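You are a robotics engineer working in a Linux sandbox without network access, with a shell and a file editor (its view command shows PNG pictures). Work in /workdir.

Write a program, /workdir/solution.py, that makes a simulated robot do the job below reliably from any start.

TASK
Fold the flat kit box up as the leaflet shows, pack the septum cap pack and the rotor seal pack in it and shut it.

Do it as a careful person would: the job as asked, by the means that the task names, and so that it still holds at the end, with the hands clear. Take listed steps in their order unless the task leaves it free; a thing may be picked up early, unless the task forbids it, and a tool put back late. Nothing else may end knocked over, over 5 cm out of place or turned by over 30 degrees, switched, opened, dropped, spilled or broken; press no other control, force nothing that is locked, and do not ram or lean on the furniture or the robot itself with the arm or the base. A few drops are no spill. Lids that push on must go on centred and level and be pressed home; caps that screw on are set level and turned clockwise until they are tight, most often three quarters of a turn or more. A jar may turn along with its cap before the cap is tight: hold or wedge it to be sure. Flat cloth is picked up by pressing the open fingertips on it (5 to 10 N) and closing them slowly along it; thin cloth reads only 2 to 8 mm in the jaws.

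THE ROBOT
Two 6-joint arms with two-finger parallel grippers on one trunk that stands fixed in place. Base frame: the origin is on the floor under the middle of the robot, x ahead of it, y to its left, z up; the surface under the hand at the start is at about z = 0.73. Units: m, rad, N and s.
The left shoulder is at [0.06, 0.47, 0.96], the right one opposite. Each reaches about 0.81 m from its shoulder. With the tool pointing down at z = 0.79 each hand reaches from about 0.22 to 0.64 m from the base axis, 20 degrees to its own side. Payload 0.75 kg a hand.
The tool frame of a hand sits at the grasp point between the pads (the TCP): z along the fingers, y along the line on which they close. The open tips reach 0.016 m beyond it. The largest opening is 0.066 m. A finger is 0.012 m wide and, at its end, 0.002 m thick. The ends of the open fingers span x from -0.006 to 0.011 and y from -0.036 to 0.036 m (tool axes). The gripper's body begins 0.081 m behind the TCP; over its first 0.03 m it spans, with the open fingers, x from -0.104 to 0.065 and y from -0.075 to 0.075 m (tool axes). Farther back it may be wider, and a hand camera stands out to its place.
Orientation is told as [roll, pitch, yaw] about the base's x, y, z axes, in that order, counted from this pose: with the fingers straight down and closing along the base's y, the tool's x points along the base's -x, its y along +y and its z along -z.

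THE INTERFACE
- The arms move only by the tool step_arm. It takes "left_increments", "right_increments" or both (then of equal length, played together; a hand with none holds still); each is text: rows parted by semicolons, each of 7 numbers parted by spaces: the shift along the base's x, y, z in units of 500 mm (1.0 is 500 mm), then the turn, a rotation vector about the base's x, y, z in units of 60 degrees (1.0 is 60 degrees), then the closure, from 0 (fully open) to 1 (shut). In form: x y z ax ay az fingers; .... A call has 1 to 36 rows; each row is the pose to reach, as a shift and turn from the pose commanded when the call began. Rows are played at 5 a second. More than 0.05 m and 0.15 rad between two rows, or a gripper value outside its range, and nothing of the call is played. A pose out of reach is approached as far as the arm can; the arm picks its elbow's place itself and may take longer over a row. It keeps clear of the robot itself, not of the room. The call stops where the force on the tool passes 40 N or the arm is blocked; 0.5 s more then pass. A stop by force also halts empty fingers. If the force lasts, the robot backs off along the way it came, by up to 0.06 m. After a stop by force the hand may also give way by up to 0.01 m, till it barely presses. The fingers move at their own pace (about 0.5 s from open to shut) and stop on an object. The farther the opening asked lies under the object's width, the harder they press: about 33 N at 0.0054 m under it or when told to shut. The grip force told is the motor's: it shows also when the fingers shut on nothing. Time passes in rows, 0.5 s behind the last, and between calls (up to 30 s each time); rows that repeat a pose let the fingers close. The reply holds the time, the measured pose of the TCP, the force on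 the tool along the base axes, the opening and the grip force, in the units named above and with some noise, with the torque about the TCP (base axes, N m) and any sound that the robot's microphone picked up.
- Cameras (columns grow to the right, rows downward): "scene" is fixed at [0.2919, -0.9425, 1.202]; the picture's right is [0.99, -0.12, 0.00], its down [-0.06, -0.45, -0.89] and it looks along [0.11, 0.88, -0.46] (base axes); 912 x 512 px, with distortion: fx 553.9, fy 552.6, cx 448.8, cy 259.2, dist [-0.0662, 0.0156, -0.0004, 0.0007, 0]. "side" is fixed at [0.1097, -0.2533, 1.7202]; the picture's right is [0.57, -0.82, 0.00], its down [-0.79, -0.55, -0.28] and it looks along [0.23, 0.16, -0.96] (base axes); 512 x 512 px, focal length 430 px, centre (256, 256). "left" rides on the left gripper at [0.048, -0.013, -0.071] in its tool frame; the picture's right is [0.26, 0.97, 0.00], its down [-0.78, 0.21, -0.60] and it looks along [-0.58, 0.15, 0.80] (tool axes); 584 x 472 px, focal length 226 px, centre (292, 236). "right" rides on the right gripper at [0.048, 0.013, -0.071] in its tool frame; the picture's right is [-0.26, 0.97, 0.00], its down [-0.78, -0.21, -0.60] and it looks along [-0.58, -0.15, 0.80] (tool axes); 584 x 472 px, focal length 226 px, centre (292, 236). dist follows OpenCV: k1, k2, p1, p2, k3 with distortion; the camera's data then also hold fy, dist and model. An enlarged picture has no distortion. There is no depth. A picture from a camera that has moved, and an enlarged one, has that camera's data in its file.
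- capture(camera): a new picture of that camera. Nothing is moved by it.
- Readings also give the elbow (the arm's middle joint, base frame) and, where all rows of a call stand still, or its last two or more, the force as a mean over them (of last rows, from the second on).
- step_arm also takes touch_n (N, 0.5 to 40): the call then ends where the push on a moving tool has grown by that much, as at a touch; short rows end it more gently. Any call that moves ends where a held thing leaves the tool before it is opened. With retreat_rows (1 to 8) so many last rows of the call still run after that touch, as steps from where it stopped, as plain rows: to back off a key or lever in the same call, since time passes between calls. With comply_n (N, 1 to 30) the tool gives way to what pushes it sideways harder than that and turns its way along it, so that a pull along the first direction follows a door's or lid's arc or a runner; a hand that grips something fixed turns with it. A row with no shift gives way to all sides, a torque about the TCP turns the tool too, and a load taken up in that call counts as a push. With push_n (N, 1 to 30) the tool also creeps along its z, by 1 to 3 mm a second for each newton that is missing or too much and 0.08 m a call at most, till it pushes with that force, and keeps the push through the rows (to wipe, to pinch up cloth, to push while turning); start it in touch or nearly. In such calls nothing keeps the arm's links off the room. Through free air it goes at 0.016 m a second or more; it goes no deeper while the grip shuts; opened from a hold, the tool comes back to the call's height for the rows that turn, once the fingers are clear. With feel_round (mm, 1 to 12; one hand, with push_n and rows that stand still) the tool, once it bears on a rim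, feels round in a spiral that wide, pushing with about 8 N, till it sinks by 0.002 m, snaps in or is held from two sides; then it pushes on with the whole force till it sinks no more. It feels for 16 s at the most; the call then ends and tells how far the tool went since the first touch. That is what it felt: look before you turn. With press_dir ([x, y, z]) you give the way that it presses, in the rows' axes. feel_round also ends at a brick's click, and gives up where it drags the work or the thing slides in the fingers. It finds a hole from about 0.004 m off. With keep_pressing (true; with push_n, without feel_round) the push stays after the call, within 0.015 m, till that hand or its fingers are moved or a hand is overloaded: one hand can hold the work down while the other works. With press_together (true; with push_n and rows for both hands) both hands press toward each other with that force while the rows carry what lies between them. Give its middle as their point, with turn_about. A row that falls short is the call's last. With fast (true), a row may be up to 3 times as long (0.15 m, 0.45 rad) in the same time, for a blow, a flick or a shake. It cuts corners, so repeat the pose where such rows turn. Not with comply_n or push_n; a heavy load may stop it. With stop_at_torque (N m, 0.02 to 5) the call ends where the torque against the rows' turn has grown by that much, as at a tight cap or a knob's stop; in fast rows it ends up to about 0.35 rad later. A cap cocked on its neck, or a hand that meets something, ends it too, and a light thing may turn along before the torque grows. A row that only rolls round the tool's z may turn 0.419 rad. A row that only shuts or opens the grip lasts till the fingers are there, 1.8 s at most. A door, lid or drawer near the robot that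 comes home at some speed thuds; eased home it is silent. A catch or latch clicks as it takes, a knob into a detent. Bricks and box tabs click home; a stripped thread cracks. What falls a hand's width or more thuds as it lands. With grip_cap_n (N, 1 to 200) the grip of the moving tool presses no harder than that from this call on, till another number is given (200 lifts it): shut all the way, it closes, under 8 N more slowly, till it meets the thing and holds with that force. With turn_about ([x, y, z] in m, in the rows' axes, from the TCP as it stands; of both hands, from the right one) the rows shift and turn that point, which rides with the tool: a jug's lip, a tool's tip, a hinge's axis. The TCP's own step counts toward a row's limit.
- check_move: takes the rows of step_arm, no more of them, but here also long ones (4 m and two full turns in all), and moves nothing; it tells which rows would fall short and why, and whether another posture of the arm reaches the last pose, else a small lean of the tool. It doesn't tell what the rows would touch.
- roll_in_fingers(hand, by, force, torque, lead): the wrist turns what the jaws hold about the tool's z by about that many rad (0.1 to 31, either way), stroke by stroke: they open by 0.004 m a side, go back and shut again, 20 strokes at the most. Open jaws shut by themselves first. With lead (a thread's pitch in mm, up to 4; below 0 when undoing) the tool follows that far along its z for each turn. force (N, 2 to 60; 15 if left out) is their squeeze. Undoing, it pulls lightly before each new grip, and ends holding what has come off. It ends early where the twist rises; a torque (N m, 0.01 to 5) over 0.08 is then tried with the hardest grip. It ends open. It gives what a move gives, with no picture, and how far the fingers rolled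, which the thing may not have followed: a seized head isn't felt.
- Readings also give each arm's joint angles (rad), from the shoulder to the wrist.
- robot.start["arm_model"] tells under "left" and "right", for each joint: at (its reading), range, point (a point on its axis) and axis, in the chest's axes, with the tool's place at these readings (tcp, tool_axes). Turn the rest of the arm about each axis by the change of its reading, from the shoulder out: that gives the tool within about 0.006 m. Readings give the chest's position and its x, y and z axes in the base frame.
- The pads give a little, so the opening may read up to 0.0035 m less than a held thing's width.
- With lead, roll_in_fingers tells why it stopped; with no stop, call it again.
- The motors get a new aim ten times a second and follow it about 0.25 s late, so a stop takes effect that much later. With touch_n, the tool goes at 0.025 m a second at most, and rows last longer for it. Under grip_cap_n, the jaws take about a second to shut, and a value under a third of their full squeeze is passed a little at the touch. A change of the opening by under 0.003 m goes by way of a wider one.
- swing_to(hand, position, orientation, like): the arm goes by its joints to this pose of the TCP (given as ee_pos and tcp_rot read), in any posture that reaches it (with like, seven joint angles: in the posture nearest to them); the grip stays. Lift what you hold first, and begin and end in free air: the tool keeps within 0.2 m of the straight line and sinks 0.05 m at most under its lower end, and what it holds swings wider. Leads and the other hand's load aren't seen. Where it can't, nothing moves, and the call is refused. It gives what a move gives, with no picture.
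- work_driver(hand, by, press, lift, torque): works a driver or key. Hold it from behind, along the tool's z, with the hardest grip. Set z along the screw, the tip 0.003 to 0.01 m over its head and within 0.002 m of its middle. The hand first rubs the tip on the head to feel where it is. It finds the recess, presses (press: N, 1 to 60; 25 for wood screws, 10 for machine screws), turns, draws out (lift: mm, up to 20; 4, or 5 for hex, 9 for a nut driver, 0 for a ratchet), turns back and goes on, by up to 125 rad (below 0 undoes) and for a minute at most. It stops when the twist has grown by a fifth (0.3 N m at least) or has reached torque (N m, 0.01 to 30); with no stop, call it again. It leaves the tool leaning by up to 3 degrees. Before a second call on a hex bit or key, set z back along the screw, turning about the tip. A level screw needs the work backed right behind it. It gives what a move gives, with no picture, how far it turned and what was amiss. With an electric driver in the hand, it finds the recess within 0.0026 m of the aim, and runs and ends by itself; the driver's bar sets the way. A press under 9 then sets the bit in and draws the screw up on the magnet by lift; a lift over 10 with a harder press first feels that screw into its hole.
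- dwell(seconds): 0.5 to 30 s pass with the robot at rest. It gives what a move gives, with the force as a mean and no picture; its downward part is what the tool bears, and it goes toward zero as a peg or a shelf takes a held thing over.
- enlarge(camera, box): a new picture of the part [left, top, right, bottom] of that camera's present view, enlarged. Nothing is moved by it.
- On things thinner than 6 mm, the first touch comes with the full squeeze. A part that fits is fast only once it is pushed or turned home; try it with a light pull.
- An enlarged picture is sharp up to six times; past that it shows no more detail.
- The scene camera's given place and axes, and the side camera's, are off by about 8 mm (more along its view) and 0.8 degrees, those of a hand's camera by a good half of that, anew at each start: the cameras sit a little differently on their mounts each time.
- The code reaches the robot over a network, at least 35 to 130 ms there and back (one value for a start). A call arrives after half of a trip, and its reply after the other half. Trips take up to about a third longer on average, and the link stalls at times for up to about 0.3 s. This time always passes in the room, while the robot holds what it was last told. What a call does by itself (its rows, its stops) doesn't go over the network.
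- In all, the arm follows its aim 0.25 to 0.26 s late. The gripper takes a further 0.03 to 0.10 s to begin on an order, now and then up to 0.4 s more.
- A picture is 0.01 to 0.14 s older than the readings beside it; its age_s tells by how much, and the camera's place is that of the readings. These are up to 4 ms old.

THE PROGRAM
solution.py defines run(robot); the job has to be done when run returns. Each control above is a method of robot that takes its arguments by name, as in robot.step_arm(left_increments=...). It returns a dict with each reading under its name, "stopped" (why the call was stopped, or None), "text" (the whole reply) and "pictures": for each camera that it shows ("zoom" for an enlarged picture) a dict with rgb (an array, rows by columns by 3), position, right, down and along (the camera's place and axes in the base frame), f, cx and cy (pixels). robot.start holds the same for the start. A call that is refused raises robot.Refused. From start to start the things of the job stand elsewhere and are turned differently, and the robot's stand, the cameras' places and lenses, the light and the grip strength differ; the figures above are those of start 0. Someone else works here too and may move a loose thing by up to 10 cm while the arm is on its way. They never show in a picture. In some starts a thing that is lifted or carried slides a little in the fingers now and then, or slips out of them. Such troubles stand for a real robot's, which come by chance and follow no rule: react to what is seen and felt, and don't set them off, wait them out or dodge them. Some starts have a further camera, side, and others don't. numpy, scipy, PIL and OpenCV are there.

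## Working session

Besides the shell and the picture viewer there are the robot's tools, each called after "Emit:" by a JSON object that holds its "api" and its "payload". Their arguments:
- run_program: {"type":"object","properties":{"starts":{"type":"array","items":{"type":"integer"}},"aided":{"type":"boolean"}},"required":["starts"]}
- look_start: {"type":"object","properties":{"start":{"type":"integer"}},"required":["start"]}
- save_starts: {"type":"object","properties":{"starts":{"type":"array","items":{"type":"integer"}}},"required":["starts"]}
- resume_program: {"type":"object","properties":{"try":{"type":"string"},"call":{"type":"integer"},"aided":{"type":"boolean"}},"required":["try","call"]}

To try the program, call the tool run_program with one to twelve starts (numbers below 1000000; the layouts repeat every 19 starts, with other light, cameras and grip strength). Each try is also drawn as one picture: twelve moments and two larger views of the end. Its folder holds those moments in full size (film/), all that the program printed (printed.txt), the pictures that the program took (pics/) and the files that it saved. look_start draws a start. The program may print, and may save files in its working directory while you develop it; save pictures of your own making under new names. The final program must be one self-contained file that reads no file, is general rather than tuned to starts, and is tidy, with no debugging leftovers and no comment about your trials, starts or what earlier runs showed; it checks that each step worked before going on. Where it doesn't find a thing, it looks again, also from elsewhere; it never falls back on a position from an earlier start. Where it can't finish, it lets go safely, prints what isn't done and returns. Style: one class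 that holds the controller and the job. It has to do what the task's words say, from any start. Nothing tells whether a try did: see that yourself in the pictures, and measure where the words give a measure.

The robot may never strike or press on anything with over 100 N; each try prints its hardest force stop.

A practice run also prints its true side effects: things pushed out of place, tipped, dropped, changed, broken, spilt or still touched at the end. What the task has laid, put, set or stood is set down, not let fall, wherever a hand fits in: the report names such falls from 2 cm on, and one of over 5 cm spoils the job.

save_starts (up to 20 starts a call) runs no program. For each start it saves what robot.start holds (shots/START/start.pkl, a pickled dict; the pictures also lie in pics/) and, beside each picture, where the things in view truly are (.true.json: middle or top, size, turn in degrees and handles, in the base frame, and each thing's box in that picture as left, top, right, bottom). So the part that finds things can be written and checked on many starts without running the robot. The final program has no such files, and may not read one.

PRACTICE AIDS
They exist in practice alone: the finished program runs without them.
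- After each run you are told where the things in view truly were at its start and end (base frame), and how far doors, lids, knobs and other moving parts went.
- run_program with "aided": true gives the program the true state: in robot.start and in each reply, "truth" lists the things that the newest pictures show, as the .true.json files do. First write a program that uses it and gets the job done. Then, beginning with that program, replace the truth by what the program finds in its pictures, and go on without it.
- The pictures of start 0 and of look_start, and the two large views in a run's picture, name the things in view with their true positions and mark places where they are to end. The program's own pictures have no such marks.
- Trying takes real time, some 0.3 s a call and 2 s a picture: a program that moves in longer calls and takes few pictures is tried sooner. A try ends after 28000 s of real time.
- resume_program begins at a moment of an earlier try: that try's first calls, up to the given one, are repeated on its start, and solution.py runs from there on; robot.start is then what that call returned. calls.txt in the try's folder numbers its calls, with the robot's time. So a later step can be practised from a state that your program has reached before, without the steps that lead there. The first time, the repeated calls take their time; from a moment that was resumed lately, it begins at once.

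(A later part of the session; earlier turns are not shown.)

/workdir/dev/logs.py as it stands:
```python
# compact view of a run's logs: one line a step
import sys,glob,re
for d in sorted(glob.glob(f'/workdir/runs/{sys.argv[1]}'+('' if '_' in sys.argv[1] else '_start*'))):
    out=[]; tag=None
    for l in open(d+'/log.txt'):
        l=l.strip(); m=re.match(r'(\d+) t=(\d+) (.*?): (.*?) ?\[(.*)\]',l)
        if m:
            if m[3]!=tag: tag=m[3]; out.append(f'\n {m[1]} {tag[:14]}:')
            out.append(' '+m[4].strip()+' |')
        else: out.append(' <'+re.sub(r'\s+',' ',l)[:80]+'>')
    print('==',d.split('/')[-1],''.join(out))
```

Emit:
{"api": "run_program", "payload": {"starts": [57,59,61,62,63,64,65,66], "aided": true}}

```text
start 57: the program ran to its end; ended at 1039 s after 476 calls; force stops 1, the hardest at 40 N; side effects: none; picture: runs/064_start57/film.png
truly, at the start (base frame, m): flat kit box middle [0.369, -0.204, 0.731], turned 166.0 degrees; septum cap pack middle [0.296, 0.16, 0.742], turned -82.0 degrees; flat kit box inside top [0.368, -0.206, 0.733], turned 166.0 degrees; rotor seal pack middle [0.469, 0.042, 0.741], turned -121.0 degrees; flat kit box left back ear middle [0.448, -0.322, 0.731], turned to 0.0 degrees (shut 90.0, open 0.0); flat kit box left side middle [0.471, -0.23, 0.731], turned to -0.0 degrees (shut 90.0, open 0.0); flat kit box back wall middle [0.345, -0.297, 0.731], turned to -0.0 degrees (shut 90.0, open 0.0); leaflet middle [0.682, -0.242, 0.863], turned -85.0 degrees; flat kit box left lid wing middle [0.415, -0.411, 0.731], turned to 0.0 degrees (shut 90.0, open 0.0); flat kit box left front ear middle [0.495, -0.136, 0.731], turned to -0.0 degrees (shut 90.0, open 0.0); flat kit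 box lid middle [0.323, -0.385, 0.731], turned to -0.0 degrees (shut 90.0, open 0.0); flat kit box front wall middle [0.392, -0.112, 0.731], turned to -0.0 degrees (shut 90.0, open 0.0); flat kit box wall top middle [0.399, -0.085, 0.731], turned to -0.0 degrees (shut 90.0, open 0.0); flat kit box inner wall middle [0.405, -0.059, 0.731], turned to 0.0 degrees (shut 90.0, open 0.0); flat kit box right back ear middle [0.243, -0.271, 0.731], turned to 0.0 degrees (shut 90.0, open 0.0); flat kit box right side middle [0.266, -0.179, 0.731], turned to -0.0 degrees (shut 90.0, open 0.0)
truly, at the end (base frame, m): flat kit box middle [0.387, 0.051, 0.731], turned 180.0 degrees; septum cap pack middle [0.419, 0.051, 0.745], turned 89.0 degrees; flat kit box inside top [0.387, 0.049, 0.733], turned 180.0 degrees; rotor seal pack middle [0.356, 0.049, 0.744], turned -90.0 degrees; flat kit box wall top middle [0.388, 0.119, 0.78], turned to 88.9 degrees (shut 90.0, open 0.0); flat kit box right front ear middle [0.335, 0.119, 0.756], turned to 89.6 degrees (shut 90.0, open 0.0); flat kit box front wall middle [0.388, 0.123, 0.756], turned to 89.4 degrees (shut 90.0, open 0.0); flat kit box inner wall middle [0.388, 0.115, 0.756], turned to 90.2 degrees (shut 90.0, open 0.0); flat kit box lid flap middle [0.388, 0.111, 0.754], turned to 86.1 degrees (shut 90.0, open 0.0); flat kit box left front ear middle [0.44, 0.119, 0.756], turned to 89.6 degrees (shut 90.0, open 0.0); flat kit box lid middle [0.387, 0.045, 0.776], turned to 93.8 degrees (shut 90.0, open 0.0); flat kit box right side middle [0.306, 0.051, 0.756], turned to 89.6 degrees (shut 90.0, open 0.0); flat kit box right lid wing middle [0.31, 0.047, 0.758], turned to 87.8 degrees (shut 90.0, open 0.0); flat kit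 box right back ear middle [0.332, -0.017, 0.756], turned to 89.5 degrees (shut 90.0, open 0.0); flat kit box back wall middle [0.387, -0.021, 0.756], turned to 88.9 degrees (shut 90.0, open 0.0); flat kit box left lid wing middle [0.463, 0.046, 0.758], turned to 94.9 degrees (shut 90.0, open 0.0)
truly, parts that move: flat kit box left back ear turns from 90 (shut) to 0 (open) degrees: 0 at the start, -78.9 to 171.3 on the way, 91.7 at the end; flat kit box left side turns from 90 (shut) to 0 (open) degrees: -0 at the start, -0 to 161.7 on the way, 89.7 at the end; flat kit box back wall turns from 90 (shut) to 0 (open) degrees: -0 at the start, -0.7 to 90.5 on the way, 88.9 at the end; flat kit box left lid wing turns from 90 (shut) to 0 (open) degrees: 0 at the start, 0 to 172 on the way, 94.9 at the end; flat kit box left front ear turns from 90 (shut) to 0 (open) degrees: -0 at the start, -78.9 to 165 on the way, 89.6 at the end; flat kit box lid turns from 90 (shut) to 0 (open) degrees: -0 at the start, -0.2 to 93.8 on the way, 93.8 at the end; flat kit box front wall turns from 90 (shut) to 0 (open) degrees: -0 at the start, -0.2 to 90.7 on the way, 89.4 at the end; flat kit box wall top turns from 90 (shut) to 0 (open) degrees: -0 at the start, -0.1 to 91.1 on the way, 88.9 at the end
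Interrupted: stopped in row 13 (left hand): the force on the tool passed its limit at 40 N (the readings are from after the stop); the commanded pose is now the measured one
The box is folded, packed and shut.

start 59: the program ran to its end; ended at 1160 s after 512 calls; force stops 3, the hardest at 40 N; side effects: none; picture: runs/064_start59/film.png
truly, at the start (base frame, m): flat kit box middle [0.344, -0.124, 0.731], turned -174.0 degrees; septum cap pack middle [0.287, 0.228, 0.742], turned -24.0 degrees; flat kit box inside top [0.344, -0.126, 0.733], turned -174.0 degrees; rotor seal pack middle [0.401, 0.102, 0.741], turned 4.0 degrees; flat kit box inner wall middle [0.328, 0.025, 0.731], turned to 0.0 degrees (shut 90.0, open 0.0); flat kit box left back ear middle [0.458, -0.208, 0.731], turned to 0.0 degrees (shut 90.0, open 0.0); flat kit box back wall middle [0.353, -0.22, 0.731], turned to -0.0 degrees (shut 90.0, open 0.0); flat kit box wall top middle [0.331, -0.002, 0.731], turned to -0.0 degrees (shut 90.0, open 0.0); flat kit box left front ear middle [0.439, -0.017, 0.731], turned to -0.0 degrees (shut 90.0, open 0.0); flat kit box left lid wing middle [0.458, -0.303, 0.731], turned to 0.0 degrees (shut 90.0, open 0.0); flat kit box lid middle [0.363, -0.31, 0.731], turned to 0.0 degrees (shut 90.0, open 0.0); flat kit box front wall middle [0.334, -0.029, 0.731], turned to -0.0 degrees (shut 90.0, open 0.0); flat kit box left side middle [0.449, -0.114, 0.731], turned to -0.0 degrees (shut 90.0, open 0.0); leaflet middle [0.646, -0.232, 0.863], turned -81.0 degrees; flat kit box right back ear middle [0.248, -0.23, 0.731], turned to 0.0 degrees (shut 90.0, open 0.0); flat kit box right lid wing middle [0.268, -0.322, 0.731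], turned to 0.0 degrees (shut 90.0, open 0.0)
truly, at the end (base frame, m): flat kit box middle [0.387, 0.05, 0.731], turned -179.0 degrees; septum cap pack middle [0.425, 0.049, 0.745], turned 87.0 degrees; flat kit box inside top [0.387, 0.048, 0.733], turned -179.0 degrees; rotor seal pack middle [0.355, 0.053, 0.744], turned -89.0 degrees; flat kit box wall top middle [0.386, 0.119, 0.78], turned to 88.6 degrees (shut 90.0, open 0.0); flat kit box right front ear middle [0.333, 0.118, 0.756], turned to 89.6 degrees (shut 90.0, open 0.0); flat kit box front wall middle [0.385, 0.122, 0.756], turned to 89.4 degrees (shut 90.0, open 0.0); flat kit box inner wall middle [0.386, 0.115, 0.756], turned to 90.6 degrees (shut 90.0, open 0.0); flat kit box lid flap middle [0.386, 0.111, 0.753], turned to 87.2 degrees (shut 90.0, open 0.0); flat kit box left front ear middle [0.438, 0.12, 0.755], turned to 89.6 degrees (shut 90.0, open 0.0); flat kit box lid middle [0.387, 0.045, 0.776], turned to 92.9 degrees (shut 90.0, open 0.0); flat kit box right side middle [0.305, 0.049, 0.756], turned to 89.5 degrees (shut 90.0, open 0.0); flat kit box right lid wing middle [0.31, 0.046, 0.758], turned to 89.5 degrees (shut 90.0, open 0.0); flat kit box right back ear middle [0.333, -0.019, 0.756], turned to 89.6 degrees (shut 90.0, open 0.0); flat kit box back wall middle [0.388, -0.021, 0.756], turned to 89.9 degrees (shut 90.0, open 0.0); leaflet middle [0.646, -0.232, 0.863], turned -81.0 degrees
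truly, parts that move: flat kit box inner wall turns from 90 (shut) to 0 (open) degrees: 0 at the start, 0 to 132.7 on the way, 90.6 at the end; flat kit box left back ear turns from 90 (shut) to 0 (open) degrees: 0 at the start, -78.9 to 172 on the way, 91.8 at the end; flat kit box back wall turns from 90 (shut) to 0 (open) degrees: -0 at the start, -1 to 90.5 on the way, 89.9 at the end; flat kit box wall top turns from 90 (shut) to 0 (open) degrees: -0 at the start, -0.4 to 90.9 on the way, 88.6 at the end; flat kit box left front ear turns from 90 (shut) to 0 (open) degrees: -0 at the start, -78.8 to 167.9 on the way, 89.6 at the end; flat kit box left lid wing turns from 90 (shut) to 0 (open) degrees: 0 at the start, -0.6 to 172 on the way, 95.5 at the end; flat kit box lid turns from 90 (shut) to 0 (open) degrees: 0 at the start, -0.2 to 92.9 on the way, 92.9 at the end; flat kit box front wall turns from 90 (shut) to 0 (open) degrees: -0 at the start, -0.2 to 90.7 on the way, 89.4 at the end
Interrupted: stopped in row 6 (right hand): the force on the tool passed its limit at 40 N (the readings are from after the stop); the commanded pose is now the measured one
Interrupted: stopped in row 11 (left hand): the force on the tool passed its limit at 40 N (the readings are from after the stop); the commanded pose is now the measured one
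Interrupted: stopped in row 3 (right hand): the force on the tool passed its limit at 40 N (the readings are from after the stop); the commanded pose is now the measured one
The box is folded, packed and shut.

start 61: the program ran to its end; ended at 1110 s after 519 calls; force stops 1, the hardest at 40 N; side effects: none; picture: runs/064_start61/film.png
truly, at the start (base frame, m): flat kit box middle [0.373, -0.092, 0.731], turned -164.0 degrees; septum cap pack middle [0.349, 0.176, 0.742], turned -64.0 degrees; flat kit box inside top [0.374, -0.093, 0.733], turned -164.0 degrees; rotor seal pack middle [0.469, 0.15, 0.741], turned 113.0 degrees; flat kit box right side middle [0.272, -0.121, 0.731], turned to -0.0 degrees (shut 90.0, open 0.0); flat kit box right back ear middle [0.298, -0.212, 0.731], turned to 0.0 degrees (shut 90.0, open 0.0); flat kit box back wall middle [0.4, -0.184, 0.731], turned to -0.0 degrees (shut 90.0, open 0.0); flat kit box right front ear middle [0.245, -0.027, 0.731], turned to -0.0 degrees (shut 90.0, open 0.0); flat kit box front wall middle [0.346, 0.0, 0.731], turned to -0.0 degrees (shut 90.0, open 0.0); flat kit box left front ear middle [0.447, 0.031, 0.731], turned to -0.0 degrees (shut 90.0, open 0.0); flat kit box inner wall middle [0.331, 0.053, 0.731], turned to 0.0 degrees (shut 90.0, open 0.0); flat kit box right lid wing middle [0.335, -0.3, 0.731], turned to 0.0 degrees (shut 90.0, open 0.0); flat kit box lid middle [0.425, -0.27, 0.731], turned to 0.0 degrees (shut 90.0, open 0.0); flat kit box wall top middle [0.339, 0.027, 0.731], turned to -0.0 degrees (shut 90.0, open 0.0); flat kit box left side middle [0.475, -0.062, 0.731], turned to -0.0 degrees (shut 90.0, open 0.0); flat kit box left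 back ear middle [0.501, -0.154, 0.731], turned to 0.0 degrees (shut 90.0, open 0.0)
truly, at the end (base frame, m): flat kit box middle [0.402, 0.045, 0.731], turned 178.0 degrees; septum cap pack middle [0.437, 0.043, 0.745], turned -93.0 degrees; flat kit box inside top [0.402, 0.044, 0.733], turned 178.0 degrees; rotor seal pack middle [0.371, 0.048, 0.744], turned 88.0 degrees; flat kit box wall top middle [0.404, 0.114, 0.78], turned to 89.3 degrees (shut 90.0, open 0.0); flat kit box right front ear middle [0.352, 0.115, 0.756], turned to 89.6 degrees (shut 90.0, open 0.0); flat kit box front wall middle [0.405, 0.117, 0.756], turned to 89.4 degrees (shut 90.0, open 0.0); flat kit box inner wall middle [0.404, 0.11, 0.756], turned to 89.9 degrees (shut 90.0, open 0.0); flat kit box lid flap middle [0.404, 0.106, 0.754], turned to 85.5 degrees (shut 90.0, open 0.0); flat kit box left front ear middle [0.457, 0.112, 0.756], turned to 89.6 degrees (shut 90.0, open 0.0); flat kit box right side middle [0.321, 0.048, 0.756], turned to 89.7 degrees (shut 90.0, open 0.0); flat kit box lid middle [0.402, 0.039, 0.776], turned to 94.3 degrees (shut 90.0, open 0.0); flat kit box right lid wing middle [0.325, 0.043, 0.758], turned to 89.6 degrees (shut 90.0, open 0.0); flat kit box right back ear middle [0.346, -0.021, 0.756], turned to 90.9 degrees (shut 90.0, open 0.0); flat kit box back wall middle [0.4, -0.027, 0.756], turned to 88.4 degrees (shut 90.0, open 0.0); flat kit box left lid wing middle [0.478, 0.039, 0.758], turned to 94.9 degrees (shut 90.0, open 0.0)
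truly, parts that move: flat kit box right side turns from 90 (shut) to 0 (open) degrees: -0 at the start, -0 to 160.3 on the way, 89.7 at the end; flat kit box right back ear turns from 90 (shut) to 0 (open) degrees: 0 at the start, -76.5 to 169.7 on the way, 90.9 at the end; flat kit box back wall turns from 90 (shut) to 0 (open) degrees: -0 at the start, -0.7 to 90.5 on the way, 88.4 at the end; flat kit box right front ear turns from 90 (shut) to 0 (open) degrees: -0 at the start, -76.5 to 171.2 on the way, 89.6 at the end; flat kit box front wall turns from 90 (shut) to 0 (open) degrees: -0 at the start, -0.2 to 91 on the way, 89.4 at the end; flat kit box left front ear turns from 90 (shut) to 0 (open) degrees: -0 at the start, -78.9 to 171.3 on the way, 89.6 at the end; flat kit box inner wall turns from 90 (shut) to 0 (open) degrees: 0 at the start, 0 to 124.2 on the way, 89.9 at the end; flat kit box right lid wing turns from 90 (shut) to 0 (open) degrees: 0 at the start, 0 to 169.7 on the way, 89.6 at the end
Interrupted: stopped in row 5 (left hand): the force on the tool passed its limit at 40 N (the readings are from after the stop); the commanded pose is now the measured one
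The box is folded, packed and shut.

start 62: the program ran to its end; ended at 1182 s after 532 calls; force stops 1, the hardest at 40 N; side effects: none; picture: runs/064_start62/film.png
truly, at the start (base frame, m): flat kit box middle [0.384, -0.14, 0.731], turned -175.0 degrees; septum cap pack middle [0.327, 0.1, 0.742], turned 64.0 degrees; flat kit box inside top [0.384, -0.141, 0.733], turned -175.0 degrees; rotor seal pack middle [0.436, 0.144, 0.741], turned 30.0 degrees; flat kit box inner wall middle [0.37, 0.01, 0.731], turned to 0.0 degrees (shut 90.0, open 0.0); flat kit box wall top middle [0.373, -0.017, 0.731], turned to -0.0 degrees (shut 90.0, open 0.0); flat kit box front wall middle [0.375, -0.044, 0.731], turned to -0.0 degrees (shut 90.0, open 0.0); flat kit box right front ear middle [0.27, -0.052, 0.731], turned to -0.0 degrees (shut 90.0, open 0.0); flat kit box left front ear middle [0.48, -0.033, 0.731], turned to -0.0 degrees (shut 90.0, open 0.0); flat kit box right side middle [0.279, -0.149, 0.731], turned to -0.0 degrees (shut 90.0, open 0.0); flat kit box right back ear middle [0.288, -0.244, 0.731], turned to 0.0 degrees (shut 90.0, open 0.0); flat kit box back wall middle [0.393, -0.235, 0.731], turned to -0.0 degrees (shut 90.0, open 0.0); flat kit box right lid wing middle [0.307, -0.337, 0.731], turned to 0.0 degrees (shut 90.0, open 0.0); flat kit box lid middle [0.402, -0.325, 0.731], turned to -0.0 degrees (shut 90.0, open 0.0); flat kit box left side middle [0.489, -0.13, 0.731], turned to -0.0 degrees (shut 90.0, open 0.0); flat kit box left back ear middle [0.498, -0.225, 0.731], turned to 0.0 degrees (shut 90.0, open 0.0)
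truly, at the end (base frame, m): flat kit box middle [0.399, 0.044, 0.731], turned 178.0 degrees; septum cap pack middle [0.435, 0.043, 0.745], turned -92.0 degrees; flat kit box inside top [0.399, 0.042, 0.733], turned 178.0 degrees; rotor seal pack middle [0.369, 0.051, 0.744], turned -90.0 degrees; flat kit box wall top middle [0.401, 0.112, 0.78], turned to 90.2 degrees (shut 90.0, open 0.0); flat kit box right front ear middle [0.349, 0.114, 0.756], turned to 89.6 degrees (shut 90.0, open 0.0); flat kit box front wall middle [0.402, 0.116, 0.756], turned to 89.4 degrees (shut 90.0, open 0.0); flat kit box inner wall middle [0.401, 0.109, 0.756], turned to 88.9 degrees (shut 90.0, open 0.0); flat kit box lid flap middle [0.401, 0.104, 0.757], turned to 86.1 degrees (shut 90.0, open 0.0); flat kit box left front ear middle [0.453, 0.11, 0.755], turned to 89.6 degrees (shut 90.0, open 0.0); flat kit box right side middle [0.317, 0.047, 0.756], turned to 89.6 degrees (shut 90.0, open 0.0); flat kit box right lid wing middle [0.322, 0.043, 0.76], turned to 89.8 degrees (shut 90.0, open 0.0); flat kit box lid middle [0.398, 0.037, 0.778], turned to 93.6 degrees (shut 90.0, open 0.0); flat kit box right back ear middle [0.341, -0.022, 0.756], turned to 89.4 degrees (shut 90.0, open 0.0); flat kit box back wall middle [0.396, -0.029, 0.756], turned to 87.6 degrees (shut 90.0, open 0.0); flat kit box left lid wing middle [0.474, 0.037, 0.76], turned to 95.4 degrees (shut 90.0, open 0.0)
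truly, parts that move: flat kit box inner wall turns from 90 (shut) to 0 (open) degrees: 0 at the start, 0 to 134.3 on the way, 88.9 at the end; flat kit box wall top turns from 90 (shut) to 0 (open) degrees: -0 at the start, -1.5 to 92.2 on the way, 90.2 at the end; flat kit box front wall turns from 90 (shut) to 0 (open) degrees: -0 at the start, -0.3 to 90.7 on the way, 89.4 at the end; flat kit box right front ear turns from 90 (shut) to 0 (open) degrees: -0 at the start, -78.4 to 172 on the way, 89.6 at the end; flat kit box left front ear turns from 90 (shut) to 0 (open) degrees: -0 at the start, -78.9 to 171.2 on the way, 89.6 at the end; flat kit box right side turns from 90 (shut) to 0 (open) degrees: -0 at the start, -0 to 161 on the way, 89.6 at the end; flat kit box right back ear turns from 90 (shut) to 0 (open) degrees: 0 at the start, -78.4 to 167.8 on the way, 89.4 at the end; flat kit box back wall turns from 90 (shut) to 0 (open) degrees: -0 at the start, -1.1 to 90.5 on the way, 87.6 at the end
Interrupted: stopped in row 3 (right hand): the force on the tool passed its limit at 40 N (the readings are from after the stop); the commanded pose is now the measured one
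The box is folded, packed and shut.

start 63: the program ran to its end; ended at 1081 s after 514 calls; force stops 0; side effects: none; picture: runs/064_start63/film.png
truly, at the start (base frame, m): flat kit box middle [0.45, -0.219, 0.731], turned -172.0 degrees; septum cap pack middle [0.371, 0.101, 0.742], turned 8.0 degrees; flat kit box inside top [0.45, -0.221, 0.733], turned -172.0 degrees; rotor seal pack middle [0.567, 0.024, 0.741], turned 174.0 degrees; flat kit box back wall middle [0.463, -0.314, 0.731], turned to -0.0 degrees (shut 90.0, open 0.0); flat kit box right back ear middle [0.359, -0.328, 0.731], turned to 0.0 degrees (shut 90.0, open 0.0); flat kit box right side middle [0.345, -0.234, 0.731], turned to -0.0 degrees (shut 90.0, open 0.0); flat kit box left back ear middle [0.567, -0.299, 0.731], turned to 0.0 degrees (shut 90.0, open 0.0); flat kit box lid middle [0.476, -0.404, 0.731], turned to -0.0 degrees (shut 90.0, open 0.0); flat kit box left side middle [0.554, -0.204, 0.731], turned to -0.0 degrees (shut 90.0, open 0.0); flat kit box right lid wing middle [0.382, -0.42, 0.731], turned to 0.0 degrees (shut 90.0, open 0.0); flat kit box front wall middle [0.436, -0.124, 0.731], turned to -0.0 degrees (shut 90.0, open 0.0); flat kit box inner wall middle [0.429, -0.07, 0.731], turned to 0.0 degrees (shut 90.0, open 0.0); flat kit box left lid wing middle [0.57, -0.393, 0.731], turned to 0.0 degrees (shut 90.0, open 0.0); flat kit box right front ear middle [0.332, -0.137, 0.731], turned to -0.0 degrees (shut 90.0, open 0.0); flat kit box wall top middle [0.432, -0.097, 0.731], turned to -0.0 degrees (shut 90.0, open 0.0)
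truly, at the end (base frame, m): flat kit box middle [0.4, 0.049, 0.731], turned 177.0 degrees; septum cap pack middle [0.433, 0.047, 0.745], turned 89.0 degrees; flat kit box inside top [0.4, 0.048, 0.733], turned 177.0 degrees; rotor seal pack middle [0.368, 0.053, 0.744], turned 87.0 degrees; flat kit box wall top middle [0.404, 0.118, 0.78], turned to 87.3 degrees (shut 90.0, open 0.0); flat kit box right front ear middle [0.351, 0.12, 0.756], turned to 89.6 degrees (shut 90.0, open 0.0); flat kit box front wall middle [0.404, 0.121, 0.756], turned to 89.4 degrees (shut 90.0, open 0.0); flat kit box inner wall middle [0.403, 0.114, 0.756], turned to 91.8 degrees (shut 90.0, open 0.0); flat kit box lid flap middle [0.403, 0.109, 0.756], turned to 85.7 degrees (shut 90.0, open 0.0); flat kit box left front ear middle [0.456, 0.115, 0.755], turned to 89.6 degrees (shut 90.0, open 0.0); flat kit box right side middle [0.318, 0.054, 0.756], turned to 89.7 degrees (shut 90.0, open 0.0); flat kit box right lid wing middle [0.323, 0.049, 0.76], turned to 89.9 degrees (shut 90.0, open 0.0); flat kit box lid middle [0.399, 0.042, 0.778], turned to 94.0 degrees (shut 90.0, open 0.0); flat kit box right back ear middle [0.342, -0.016, 0.756], turned to 89.6 degrees (shut 90.0, open 0.0); flat kit box back wall middle [0.396, -0.023, 0.756], turned to 87.5 degrees (shut 90.0, open 0.0); flat kit box left lid wing middle [0.475, 0.041, 0.76], turned to 94.8 degrees (shut 90.0, open 0.0)
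truly, parts that move: flat kit box back wall turns from 90 (shut) to 0 (open) degrees: -0 at the start, -0.9 to 90.5 on the way, 87.5 at the end; flat kit box right back ear turns from 90 (shut) to 0 (open) degrees: 0 at the start, -78.9 to 169.2 on the way, 89.6 at the end; flat kit box right side turns from 90 (shut) to 0 (open) degrees: -0 at the start, -0 to 161.1 on the way, 89.7 at the end; flat kit box left back ear turns from 90 (shut) to 0 (open) degrees: 0 at the start, -78.9 to 169.5 on the way, 89.4 at the end; flat kit box lid turns from 90 (shut) to 0 (open) degrees: -0 at the start, -0.3 to 94 on the way, 94 at the end; flat kit box left side turns from 90 (shut) to 0 (open) degrees: -0 at the start, -0 to 161.6 on the way, 90.1 at the end; flat kit box right lid wing turns from 90 (shut) to 0 (open) degrees: 0 at the start, 0 to 172 on the way, 89.9 at the end; flat kit box front wall turns from 90 (shut) to 0 (open) degrees: -0 at the start, -0.2 to 90.7 on the way, 89.4 at the end
The box is folded, packed and shut.

start 64: the program ran to its end; ended at 1138 s after 535 calls; force stops 3, the hardest at 42 N; side effects: none; picture: runs/064_start64/film.png
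truly, at the start (base frame, m): flat kit box middle [0.314, -0.146, 0.731], turned 153.0 degrees; septum cap pack middle [0.339, 0.104, 0.742], turned 122.0 degrees; flat kit box inside top [0.313, -0.147, 0.733], turned 153.0 degrees; rotor seal pack middle [0.528, 0.025, 0.741], turned 5.0 degrees; flat kit box back wall middle [0.271, -0.231, 0.731], turned to -0.0 degrees (shut 90.0, open 0.0); flat kit box left side middle [0.408, -0.194, 0.731], turned to -0.0 degrees (shut 90.0, open 0.0); flat kit box right side middle [0.22, -0.098, 0.731], turned to -0.0 degrees (shut 90.0, open 0.0); flat kit box front wall middle [0.357, -0.06, 0.731], turned to -0.0 degrees (shut 90.0, open 0.0); flat kit box left back ear middle [0.365, -0.278, 0.731], turned to 0.0 degrees (shut 90.0, open 0.0); flat kit box right back ear middle [0.177, -0.183, 0.731], turned to 0.0 degrees (shut 90.0, open 0.0); flat kit box wall top middle [0.37, -0.036, 0.731], turned to -0.0 degrees (shut 90.0, open 0.0); flat kit box left front ear middle [0.452, -0.107, 0.731], turned to -0.0 degrees (shut 90.0, open 0.0); flat kit box lid middle [0.23, -0.312, 0.731], turned to -0.0 degrees (shut 90.0, open 0.0); flat kit box right front ear middle [0.264, -0.011, 0.731], turned to -0.0 degrees (shut 90.0, open 0.0); flat kit box inner wall middle [0.382, -0.012, 0.731], turned to -0.0 degrees (shut 90.0, open 0.0); flat kit box left lid wing middle [0.313, -0.358, 0.731], turned to 0.0 degrees (shut 90.0, open 0.0)
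truly, at the end (base frame, m): flat kit box middle [0.388, 0.041, 0.731], turned 179.0 degrees; septum cap pack middle [0.417, 0.039, 0.745], turned -91.0 degrees; flat kit box inside top [0.388, 0.039, 0.733], turned 179.0 degrees; rotor seal pack middle [0.356, 0.042, 0.744], turned -92.0 degrees; flat kit box wall top middle [0.389, 0.11, 0.78], turned to 88.3 degrees (shut 90.0, open 0.0); flat kit box right front ear middle [0.337, 0.11, 0.756], turned to 89.6 degrees (shut 90.0, open 0.0); flat kit box front wall middle [0.389, 0.113, 0.756], turned to 89.4 degrees (shut 90.0, open 0.0); flat kit box inner wall middle [0.389, 0.106, 0.756], turned to 90.9 degrees (shut 90.0, open 0.0); flat kit box lid flap middle [0.389, 0.101, 0.755], turned to 85.2 degrees (shut 90.0, open 0.0); flat kit box left front ear middle [0.442, 0.108, 0.756], turned to 89.6 degrees (shut 90.0, open 0.0); flat kit box lid middle [0.388, 0.034, 0.777], turned to 94.5 degrees (shut 90.0, open 0.0); flat kit box right side middle [0.306, 0.043, 0.756], turned to 89.7 degrees (shut 90.0, open 0.0); flat kit box right back ear middle [0.332, -0.026, 0.756], turned to 89.4 degrees (shut 90.0, open 0.0); flat kit box back wall middle [0.387, -0.032, 0.756], turned to 87.6 degrees (shut 90.0, open 0.0); flat kit box left lid wing middle [0.464, 0.035, 0.759], turned to 94.6 degrees (shut 90.0, open 0.0); flat kit box left side middle [0.47, 0.04, 0.756], turned to 89.7 degrees (shut 90.0, open 0.0)
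truly, parts that move: flat kit box back wall turns from 90 (shut) to 0 (open) degrees: -0 at the start, -0.6 to 90.5 on the way, 87.6 at the end; flat kit box left side turns from 90 (shut) to 0 (open) degrees: -0 at the start, -0 to 161.6 on the way, 89.7 at the end; flat kit box right side turns from 90 (shut) to 0 (open) degrees: -0 at the start, -0 to 160 on the way, 89.7 at the end; flat kit box front wall turns from 90 (shut) to 0 (open) degrees: -0 at the start, -0.2 to 90.8 on the way, 89.4 at the end; flat kit box left back ear turns from 90 (shut) to 0 (open) degrees: 0 at the start, -78.9 to 166.3 on the way, 89.8 at the end; flat kit box right back ear turns from 90 (shut) to 0 (open) degrees: 0 at the start, -74.4 to 170.4 on the way, 89.4 at the end; flat kit box wall top turns from 90 (shut) to 0 (open) degrees: -0 at the start, -0.1 to 90.3 on the way, 88.3 at the end; flat kit box left front ear turns from 90 (shut) to 0 (open) degrees: -0 at the start, -78.9 to 172 on the way, 89.6 at the end
Interrupted: stopped in row 2 (left hand): the force on the tool passed its limit at 41 N (the readings are from after the stop); the commanded pose is now the measured one
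Interrupted: stopped in row 2 (right hand): the force on the tool passed its limit at 42 N (the readings are from after the stop); the commanded pose is now the measured one
Interrupted: stopped in row 2 (right hand): the force on the tool passed its limit at 42 N (the readings are from after the stop); the commanded pose is now the measured one
The box is folded, packed and shut.

start 65: the program ran to its end; ended at 1286 s after 599 calls; force stops 2, the hardest at 52 N; side effects: none; picture: runs/064_start65/film.png
truly, at the start (base frame, m): flat kit box middle [0.406, -0.063, 0.731], turned 140.0 degrees; septum cap pack middle [0.445, 0.341, 0.742], turned 94.0 degrees; flat kit box inside top [0.405, -0.065, 0.733], turned 140.0 degrees; rotor seal pack middle [0.517, 0.163, 0.741], turned 29.0 degrees; flat kit box back wall middle [0.345, -0.136, 0.731], turned to -0.0 degrees (shut 90.0, open 0.0); flat kit box right back ear middle [0.264, -0.068, 0.731], turned to 0.0 degrees (shut 90.0, open 0.0); flat kit box right side middle [0.325, 0.005, 0.731], turned to 0.0 degrees (shut 90.0, open 0.0); flat kit box lid middle [0.286, -0.206, 0.731], turned to -0.0 degrees (shut 90.0, open 0.0); flat kit box left back ear middle [0.426, -0.204, 0.731], turned to 0.0 degrees (shut 90.0, open 0.0); flat kit box right lid wing middle [0.212, -0.147, 0.731], turned to 0.0 degrees (shut 90.0, open 0.0); flat kit box left side middle [0.487, -0.131, 0.731], turned to -0.0 degrees (shut 90.0, open 0.0); flat kit box left lid wing middle [0.357, -0.269, 0.731], turned to 0.0 degrees (shut 90.0, open 0.0); flat kit box front wall middle [0.468, 0.01, 0.731], turned to -0.0 degrees (shut 90.0, open 0.0); flat kit box right front ear middle [0.388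, 0.079, 0.731], turned to -0.0 degrees (shut 90.0, open 0.0); flat kit box lid flap middle [0.231, -0.271, 0.731], turned to 0.0 degrees (shut 90.0, open 0.0); flat kit box wall top middle [0.485, 0.031, 0.731], turned to -0.0 degrees (shut 90.0, open 0.0)
truly, at the end (base frame, m): flat kit box middle [0.4, 0.045, 0.731], turned 179.0 degrees; septum cap pack middle [0.429, 0.044, 0.745], turned 89.0 degrees; flat kit box inside top [0.4, 0.043, 0.733], turned 179.0 degrees; rotor seal pack middle [0.366, 0.046, 0.744], turned -92.0 degrees; flat kit box wall top middle [0.401, 0.113, 0.78], turned to 88.7 degrees (shut 90.0, open 0.0); flat kit box right front ear middle [0.349, 0.114, 0.756], turned to 89.6 degrees (shut 90.0, open 0.0); flat kit box front wall middle [0.401, 0.117, 0.756], turned to 89.4 degrees (shut 90.0, open 0.0); flat kit box inner wall middle [0.401, 0.11, 0.756], turned to 90.4 degrees (shut 90.0, open 0.0); flat kit box lid flap middle [0.401, 0.105, 0.76], turned to 86.8 degrees (shut 90.0, open 0.0); flat kit box left front ear middle [0.454, 0.112, 0.756], turned to 89.6 degrees (shut 90.0, open 0.0); flat kit box lid middle [0.4, 0.038, 0.779], turned to 92.8 degrees (shut 90.0, open 0.0); flat kit box right lid wing middle [0.323, 0.042, 0.761], turned to 90.4 degrees (shut 90.0, open 0.0); flat kit box right side middle [0.318, 0.047, 0.756], turned to 89.5 degrees (shut 90.0, open 0.0); flat kit box right back ear middle [0.344, -0.022, 0.756], turned to 89.4 degrees (shut 90.0, open 0.0); flat kit box back wall middle [0.398, -0.028, 0.756], turned to 87.4 degrees (shut 90.0, open 0.0); leaflet middle [0.655, -0.226, 0.863], turned -96.0 degrees
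truly, parts that move: flat kit box back wall turns from 90 (shut) to 0 (open) degrees: -0 at the start, -0.9 to 90.5 on the way, 87.4 at the end; flat kit box right back ear turns from 90 (shut) to 0 (open) degrees: 0 at the start, -77 to 167.7 on the way, 89.4 at the end; flat kit box right side turns from 90 (shut) to 0 (open) degrees: 0 at the start, 0 to 160.6 on the way, 89.5 at the end; flat kit box lid turns from 90 (shut) to 0 (open) degrees: -0 at the start, -0.3 to 92.8 on the way, 92.8 at the end; flat kit box left back ear turns from 90 (shut) to 0 (open) degrees: 0 at the start, -78.8 to 171.3 on the way, 89.4 at the end; flat kit box right lid wing turns from 90 (shut) to 0 (open) degrees: 0 at the start, 0 to 169.9 on the way, 90.4 at the end; flat kit box left side turns from 90 (shut) to 0 (open) degrees: -0 at the start, -0 to 161.5 on the way, 89.5 at the end; flat kit box left lid wing turns from 90 (shut) to 0 (open) degrees: 0 at the start, 0 to 172 on the way, 95 at the end
Interrupted: stopped in row 13 (right hand): the force on the tool passed its limit at 40 N (the readings are from after the stop); the commanded pose is now the measured one
Interrupted: stopped in row 3 (left hand): the force on the tool passed its limit at 52 N (the readings are from after the stop); the commanded pose is now the measured one
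The box is folded, packed and shut.

start 66: the program ran to its end; ended at 1012 s after 476 calls; force stops 0; side effects: none; picture: runs/064_start66/film.png
truly, at the start (base frame, m): flat kit box middle [0.457, -0.093, 0.731], turned 169.0 degrees; septum cap pack middle [0.358, 0.098, 0.742], turned -7.0 degrees; flat kit box inside top [0.457, -0.094, 0.733], turned 169.0 degrees; rotor seal pack middle [0.581, 0.123, 0.741], turned 123.0 degrees; flat kit box right back ear middle [0.335, -0.165, 0.731], turned to 0.0 degrees (shut 90.0, open 0.0); flat kit box back wall middle [0.438, -0.186, 0.731], turned to -0.0 degrees (shut 90.0, open 0.0); flat kit box right side middle [0.354, -0.072, 0.731], turned to -0.0 degrees (shut 90.0, open 0.0); flat kit box right lid wing middle [0.327, -0.259, 0.731], turned to 0.0 degrees (shut 90.0, open 0.0); flat kit box lid middle [0.421, -0.275, 0.731], turned to -0.0 degrees (shut 90.0, open 0.0); flat kit box left back ear middle [0.542, -0.207, 0.731], turned to 0.0 degrees (shut 90.0, open 0.0); flat kit box front wall middle [0.476, 0.001, 0.731], turned to -0.0 degrees (shut 90.0, open 0.0); flat kit box right front ear middle [0.373, 0.024, 0.731], turned to -0.0 degrees (shut 90.0, open 0.0); flat kit box left side middle [0.561, -0.113, 0.731], turned to -0.0 degrees (shut 90.0, open 0.0); flat kit box left lid wing middle [0.513, -0.297, 0.731], turned to 0.0 degrees (shut 90.0, open 0.0); flat kit box wall top middle [0.481, 0.028, 0.731], turned to -0.0 degrees (shut 90.0, open 0.0); flat kit box lid flap middle [0.404, -0.359, 0.731], turned to 0.0 degrees (shut 90.0, open 0.0)
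truly, at the end (base frame, m): flat kit box middle [0.397, 0.048, 0.731], turned 177.0 degrees; septum cap pack middle [0.426, 0.047, 0.745], turned 86.0 degrees; flat kit box inside top [0.397, 0.046, 0.733], turned 177.0 degrees; rotor seal pack middle [0.363, 0.05, 0.744], turned 87.0 degrees; flat kit box wall top middle [0.4, 0.117, 0.78], turned to 88.2 degrees (shut 90.0, open 0.0); flat kit box right front ear middle [0.347, 0.119, 0.756], turned to 89.6 degrees (shut 90.0, open 0.0); flat kit box front wall middle [0.4, 0.12, 0.756], turned to 89.4 degrees (shut 90.0, open 0.0); flat kit box inner wall middle [0.4, 0.113, 0.756], turned to 91.0 degrees (shut 90.0, open 0.0); flat kit box lid flap middle [0.399, 0.108, 0.757], turned to 85.9 degrees (shut 90.0, open 0.0); flat kit box left front ear middle [0.452, 0.114, 0.756], turned to 89.6 degrees (shut 90.0, open 0.0); flat kit box right side middle [0.315, 0.052, 0.756], turned to 89.6 degrees (shut 90.0, open 0.0); flat kit box lid middle [0.396, 0.041, 0.778], turned to 93.8 degrees (shut 90.0, open 0.0); flat kit box right lid wing middle [0.319, 0.047, 0.76], turned to 89.9 degrees (shut 90.0, open 0.0); flat kit box back wall middle [0.393, -0.025, 0.756], turned to 87.5 degrees (shut 90.0, open 0.0); flat kit box right back ear middle [0.339, -0.018, 0.756], turned to 89.9 degrees (shut 90.0, open 0.0); flat kit box left lid wing middle [0.472, 0.04, 0.76], turned to 94.9 degrees (shut 90.0, open 0.0)
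truly, parts that move: flat kit box right back ear turns from 90 (shut) to 0 (open) degrees: 0 at the start, -78 to 168.9 on the way, 89.9 at the end; flat kit box back wall turns from 90 (shut) to 0 (open) degrees: -0 at the start, -0.7 to 90.5 on the way, 87.5 at the end; flat kit box right side turns from 90 (shut) to 0 (open) degrees: -0 at the start, -0 to 160.9 on the way, 89.6 at the end; flat kit box right lid wing turns from 90 (shut) to 0 (open) degrees: 0 at the start, 0 to 172 on the way, 89.9 at the end; flat kit box lid turns from 90 (shut) to 0 (open) degrees: -0 at the start, -0.2 to 93.8 on the way, 93.8 at the end; flat kit box left back ear turns from 90 (shut) to 0 (open) degrees: 0 at the start, -78.9 to 171.8 on the way, 89.5 at the end; flat kit box front wall turns from 90 (shut) to 0 (open) degrees: -0 at the start, -0.2 to 90.6 on the way, 89.4 at the end; flat kit box right front ear turns from 90 (shut) to 0 (open) degrees: -0 at the start, -78.1 to 169.7 on the way, 89.6 at the end
The box is folded, packed and shut.
```

```bash
cd /workdir; python dev/logs.py 064 | sed -E 's/ q[0-9]+//g' | grep -E "==|FAIL|ERR|shut|front:|ERR|TIPP" | cut -c1-330; for s in 57 59 61 62 63 64 65 66; do grep -E "tuck_flap l.* r at" runs/064_start$s/trace.txt | cut -c1-200 | sed -E 's/dR\[[^]]*\]//g'; done
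```

```text
== 064_start57 
 44 survey: | <PACK sep [309 156 -81] v3 ERR[ 4. -1. 1.]> <PACK rot [479 35 59] v3> <PACK sep [307 155 -81]> <PACK sep [474 181 -91] ERR[4. 0. 0.]> <PACK rot [479 35 59]> <PACK rot [575 179 -91] ERR[ 3. -0. -0.]> |
 213 far front ear : ffe=93 | <FAIL 220 row 13 (left hand): 40 N (the rea fold_ear/flatten_ear>
 253 front: in=7 | top=5 in=33 | front=44 in=27 | | <TEXT 302 heard: click, click> front=89 top=92 in=89 fbe=93 |
 408 raise the back: lid=24 nbe=91 | back=38 | <PACK sep [473 181 -92] ERR[3. 0. 0.]> <PACK sep [427 46 -90] ERR[ 6. -1. -1.]>
 436 pack the septu: | <PACK rot [575 180 -91]> <PACK rot [369 42 -90] ERR[ 6. -2. -0.]>
 468 shut the lid: back=90 lid=93 (ERR flap-21) | <ALL DONE>
== 064_start59 
 44 survey: | <PACK sep [300 225 -24] v3> <PACK rot [413 98 3] v3> <PACK sep [300 225 -25]> <PACK sep [471 183 -89]> <PACK rot [411 97 4]> <PACK rot [579 179 -1]> | <FAIL 83 row 6 (right hand): 40 N (the rea bring_box/slide_box/drag>
 253 front: | <FAIL 259 row 11 (left hand): 40 N (the rea fold_front/crease> in=8 fs=92 | top=4 in=37 | front=44 in=31 | <TEXT 310 heard: click, click> front=89 top=92 in=89 |
 371 flap up: flap=18 | <FAIL 376 row 3 (right hand): 40 N (the rea fold_on_lid/turn_over> | front=0 top=62 in=78 flap=67 (ERR front-89 top-27 in-12) |
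 410 near wing up: (ERR front-89 top-27 in-12) | nw=17 (ERR front-89 top-27 in-12) | nw=87 (ERR top-27 in-12 nw-7) |
 444 raise the back: front=89 top=91 in=90 lid=22 ffe=94 | back=40 ffe=90 | <PACK sep [471 183 -89]> <PACK sep [429 43 -88] ERR[ 4. -1. 1.]>
 504 shut the lid: back=90 lid=93 (ERR flap-22) | <ALL DONE>
== 064_start61 
 44 survey: | <PACK sep [346 176 -64] v3> <PACK rot [464 150 -67] v3> <PACK sep [346 176 -64]> <FAIL 58 row 5 (left hand): 40 N (the read put_aside/carry> <PACK rot [464 150 -67]> <PACK rot [469 180 -36]> <PACK sep [387 216 -67] v2> <PACK sep [580 177 -1]> |
 275 front: in=8 | in=30 | front=44 top=4 in=26 | <TEXT 309 heard: click, click> front=90 top=91 in=90 nbe=86 |
 451 raise the back: lid=22 | back=39 nw=92 | <PACK sep [579 177 0]> <PACK sep [435 43 -90] ERR[ 6. -1. 1.]>
 479 pack the septu: | <PACK rot [469 180 -35]> <PACK rot [370 46 -90] ERR[ 4. -1. 1.]>
 511 shut the lid: back=90 lid=92 (ERR flap-22) | <ALL DONE>
== 064_start62 
 248 front: in=8 | top=4 in=34 | front=43 in=30 | front=17 fs=91 | front=45 in=34 | <TEXT 326 heard: click, click> front=89 top=91 in=90 fbe=93 ns=90 |
 413 near wing up: | <FAIL 417 row 3 (right hand): 40 N (the rea fold_on_lid/crease> | nw=16 | nw=101 (ERR nw+6) |
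 463 raise the back: lid=28 (ERR nw+10) | back=37 (ERR nw+10) | <PACK sep [578 177 0] ERR[ 3. -1. 1.]> <PACK sep [429 45 -89] ERR[ 5. -3. 0.]>
 491 pack the septu: (ERR nw+10) | <PACK rot [473 179 -35] ERR[ 3. -2. -0.]> <PACK rot [370 50 -87] ERR[ 4. -2. 2.]>
 505 pack the rotor: (ERR nw+9) |
 524 shut the lid: back=90 lid=92 (ERR flap-23 nw+9) | <ALL DONE>
== 064_start63 
 292 front: in=7 | top=4 in=29 | front=44 | <TEXT 326 heard: click, click> front=90 top=91 in=91 fs=92 |
 445 raise the back: lid=24 | back=38 | <PACK sep [470 197 -96]> <PACK sep [433 48 -89] ERR[ 4. -2. 2.]>
 473 pack the septu: | <PACK rot [577 178 1]> <PACK rot [372 50 -93] ERR[ 4. -3. -2.]>
 506 shut the lid: back=88 lid=95 (ERR flap-23) | <ALL DONE>
== 064_start64 
 239 near front ear: nfe=94 | <FAIL 246 row 2 (left hand): 41 N (the read fold_front/crease>
 261 front: in=8 | in=30 | front=43 top=4 in=27 | <TEXT 298 heard: click, click> front=89 top=92 in=89 |
 371 flap up: | <FAIL 377 row 2 (right hand): 42 N (the rea fold_on_lid/crease> flap=17 | flap=61 |
 412 near wing up: | <FAIL 418 row 2 (right hand): 42 N (the rea fold_on_lid/crease> nw=19 | | nw=88 |
 465 raise the back: lid=24 | back=38 | <PACK sep [471 183 -91]> <PACK sep [421 43 -90] ERR[ 3. -0. 1.]>
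 527 shut the lid: back=89 lid=94 (ERR flap-24) | <ALL DONE>
== 064_start65 
 219 far back ear i: | fbe=88 | <FAIL 238 row 13 (right hand): 40 N (the re fold_ear/flatten_ear>
 308 front: in=8 | top=5 in=25 | front=42 in=30 (ERR top-7 in+6) | <FAIL 351 row 3 (left hand): 52 N (the read fold_front/lock_front/press> front=20 ffe=83 | | front=44 | <TEXT 402 heard: click, click> front=90 top=92 in=89 |
 531 raise the back: lid=24 | back=38 nw=91 | <PACK sep [445 340 -86]> <PACK sep [429 45 -89] ERR[ 5. -2. 2.]>
 559 pack the septu: | <PACK rot [471 181 -36]> <PACK rot [367 44 -92] ERR[ 5. -2. -1.]>
 591 shut the lid: back=90 lid=89 flap=60 (ERR flap-27) | <ALL DONE>
== 064_start66 
 254 front: in=8 | top=5 in=38 | front=44 in=29 | <TEXT 288 heard: click, click> front=89 top=91 in=91 fs=90 nbe=90 |
 408 raise the back: lid=24 fbe=88 | back=38 | <PACK sep [474 182 -89]> <PACK sep [422 43 -89] ERR[ 4. -1. 2.]>
 436 pack the septu: | <PACK rot [578 120 -57]> <PACK rot [361 44 -91] ERR[ 4. -2. -0.]>
 468 shut the lid: back=88 lid=93 (ERR flap-23) | <ALL DONE>
458 shut/tuck_flap l at[20 63 64] e[-3 0 -1]  F9 w30.2/30.0 g0 r at[-30 15 70] e[6 -1 5]  F13 w29.8/30.0 g0 box[0 0] lid=77 flap=97
494 shut/tuck_flap l at[20 63 64] e[-5 0 -1]  F11 w29.8/30.0 g0 r at[-30 15 70] e[-2 0 4]  F15 w29.9/30.0 g0 box[2 0] lid=77 flap=98
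501 shut/tuck_flap l at[20 63 64] e[-5 -2 0]  F11 w29.5/30.0 g0 r at[-30 15 70] e[0 -1 1]  F16 w29.9/30.0 g0 box[2 -2] back=88 lid=81 flap=94
514 shut/tuck_flap l at[20 63 64] e[-5 0 -2]  F10 w29.6/30.0 g0 r at[-30 15 70] e[3 -2 2]  F15 w29.8/30.0 g0 box[2 -1] back=88 lid=81 flap=94
496 shut/tuck_flap l at[20 63 64] e[-6 -2 -1]  F7 w29.9/30.0 g0 r at[-30 15 70] e[4 0 4]  F12 w29.9/30.0 g0 box[2 -2] back=86 lid=83 flap=92
517 shut/tuck_flap l at[20 63 64] e[-9 -4 -1]  F9 w29.7/30.0 g0 r at[-30 15 70] e[2 0 2]  F13 w29.7/30.0 g0 box[-1 -1] lid=82 flap=92
581 shut/tuck_flap l at[20 63 64] e[-4 -2 0]  F8 w29.7/30.0 g0 r at[-30 15 70] e[2 -2 3]  F14 w29.9/30.0 g0 box[1 -1] lid=77 flap=98
458 shut/tuck_flap l at[20 63 64] e[-3 1 -1]  F8 w29.5/30.0 g0 r at[-30 15 70] e[4 -1 4]  F14 w29.6/30.0 g0 box[3 0] back=89 lid=80 flap=96
```

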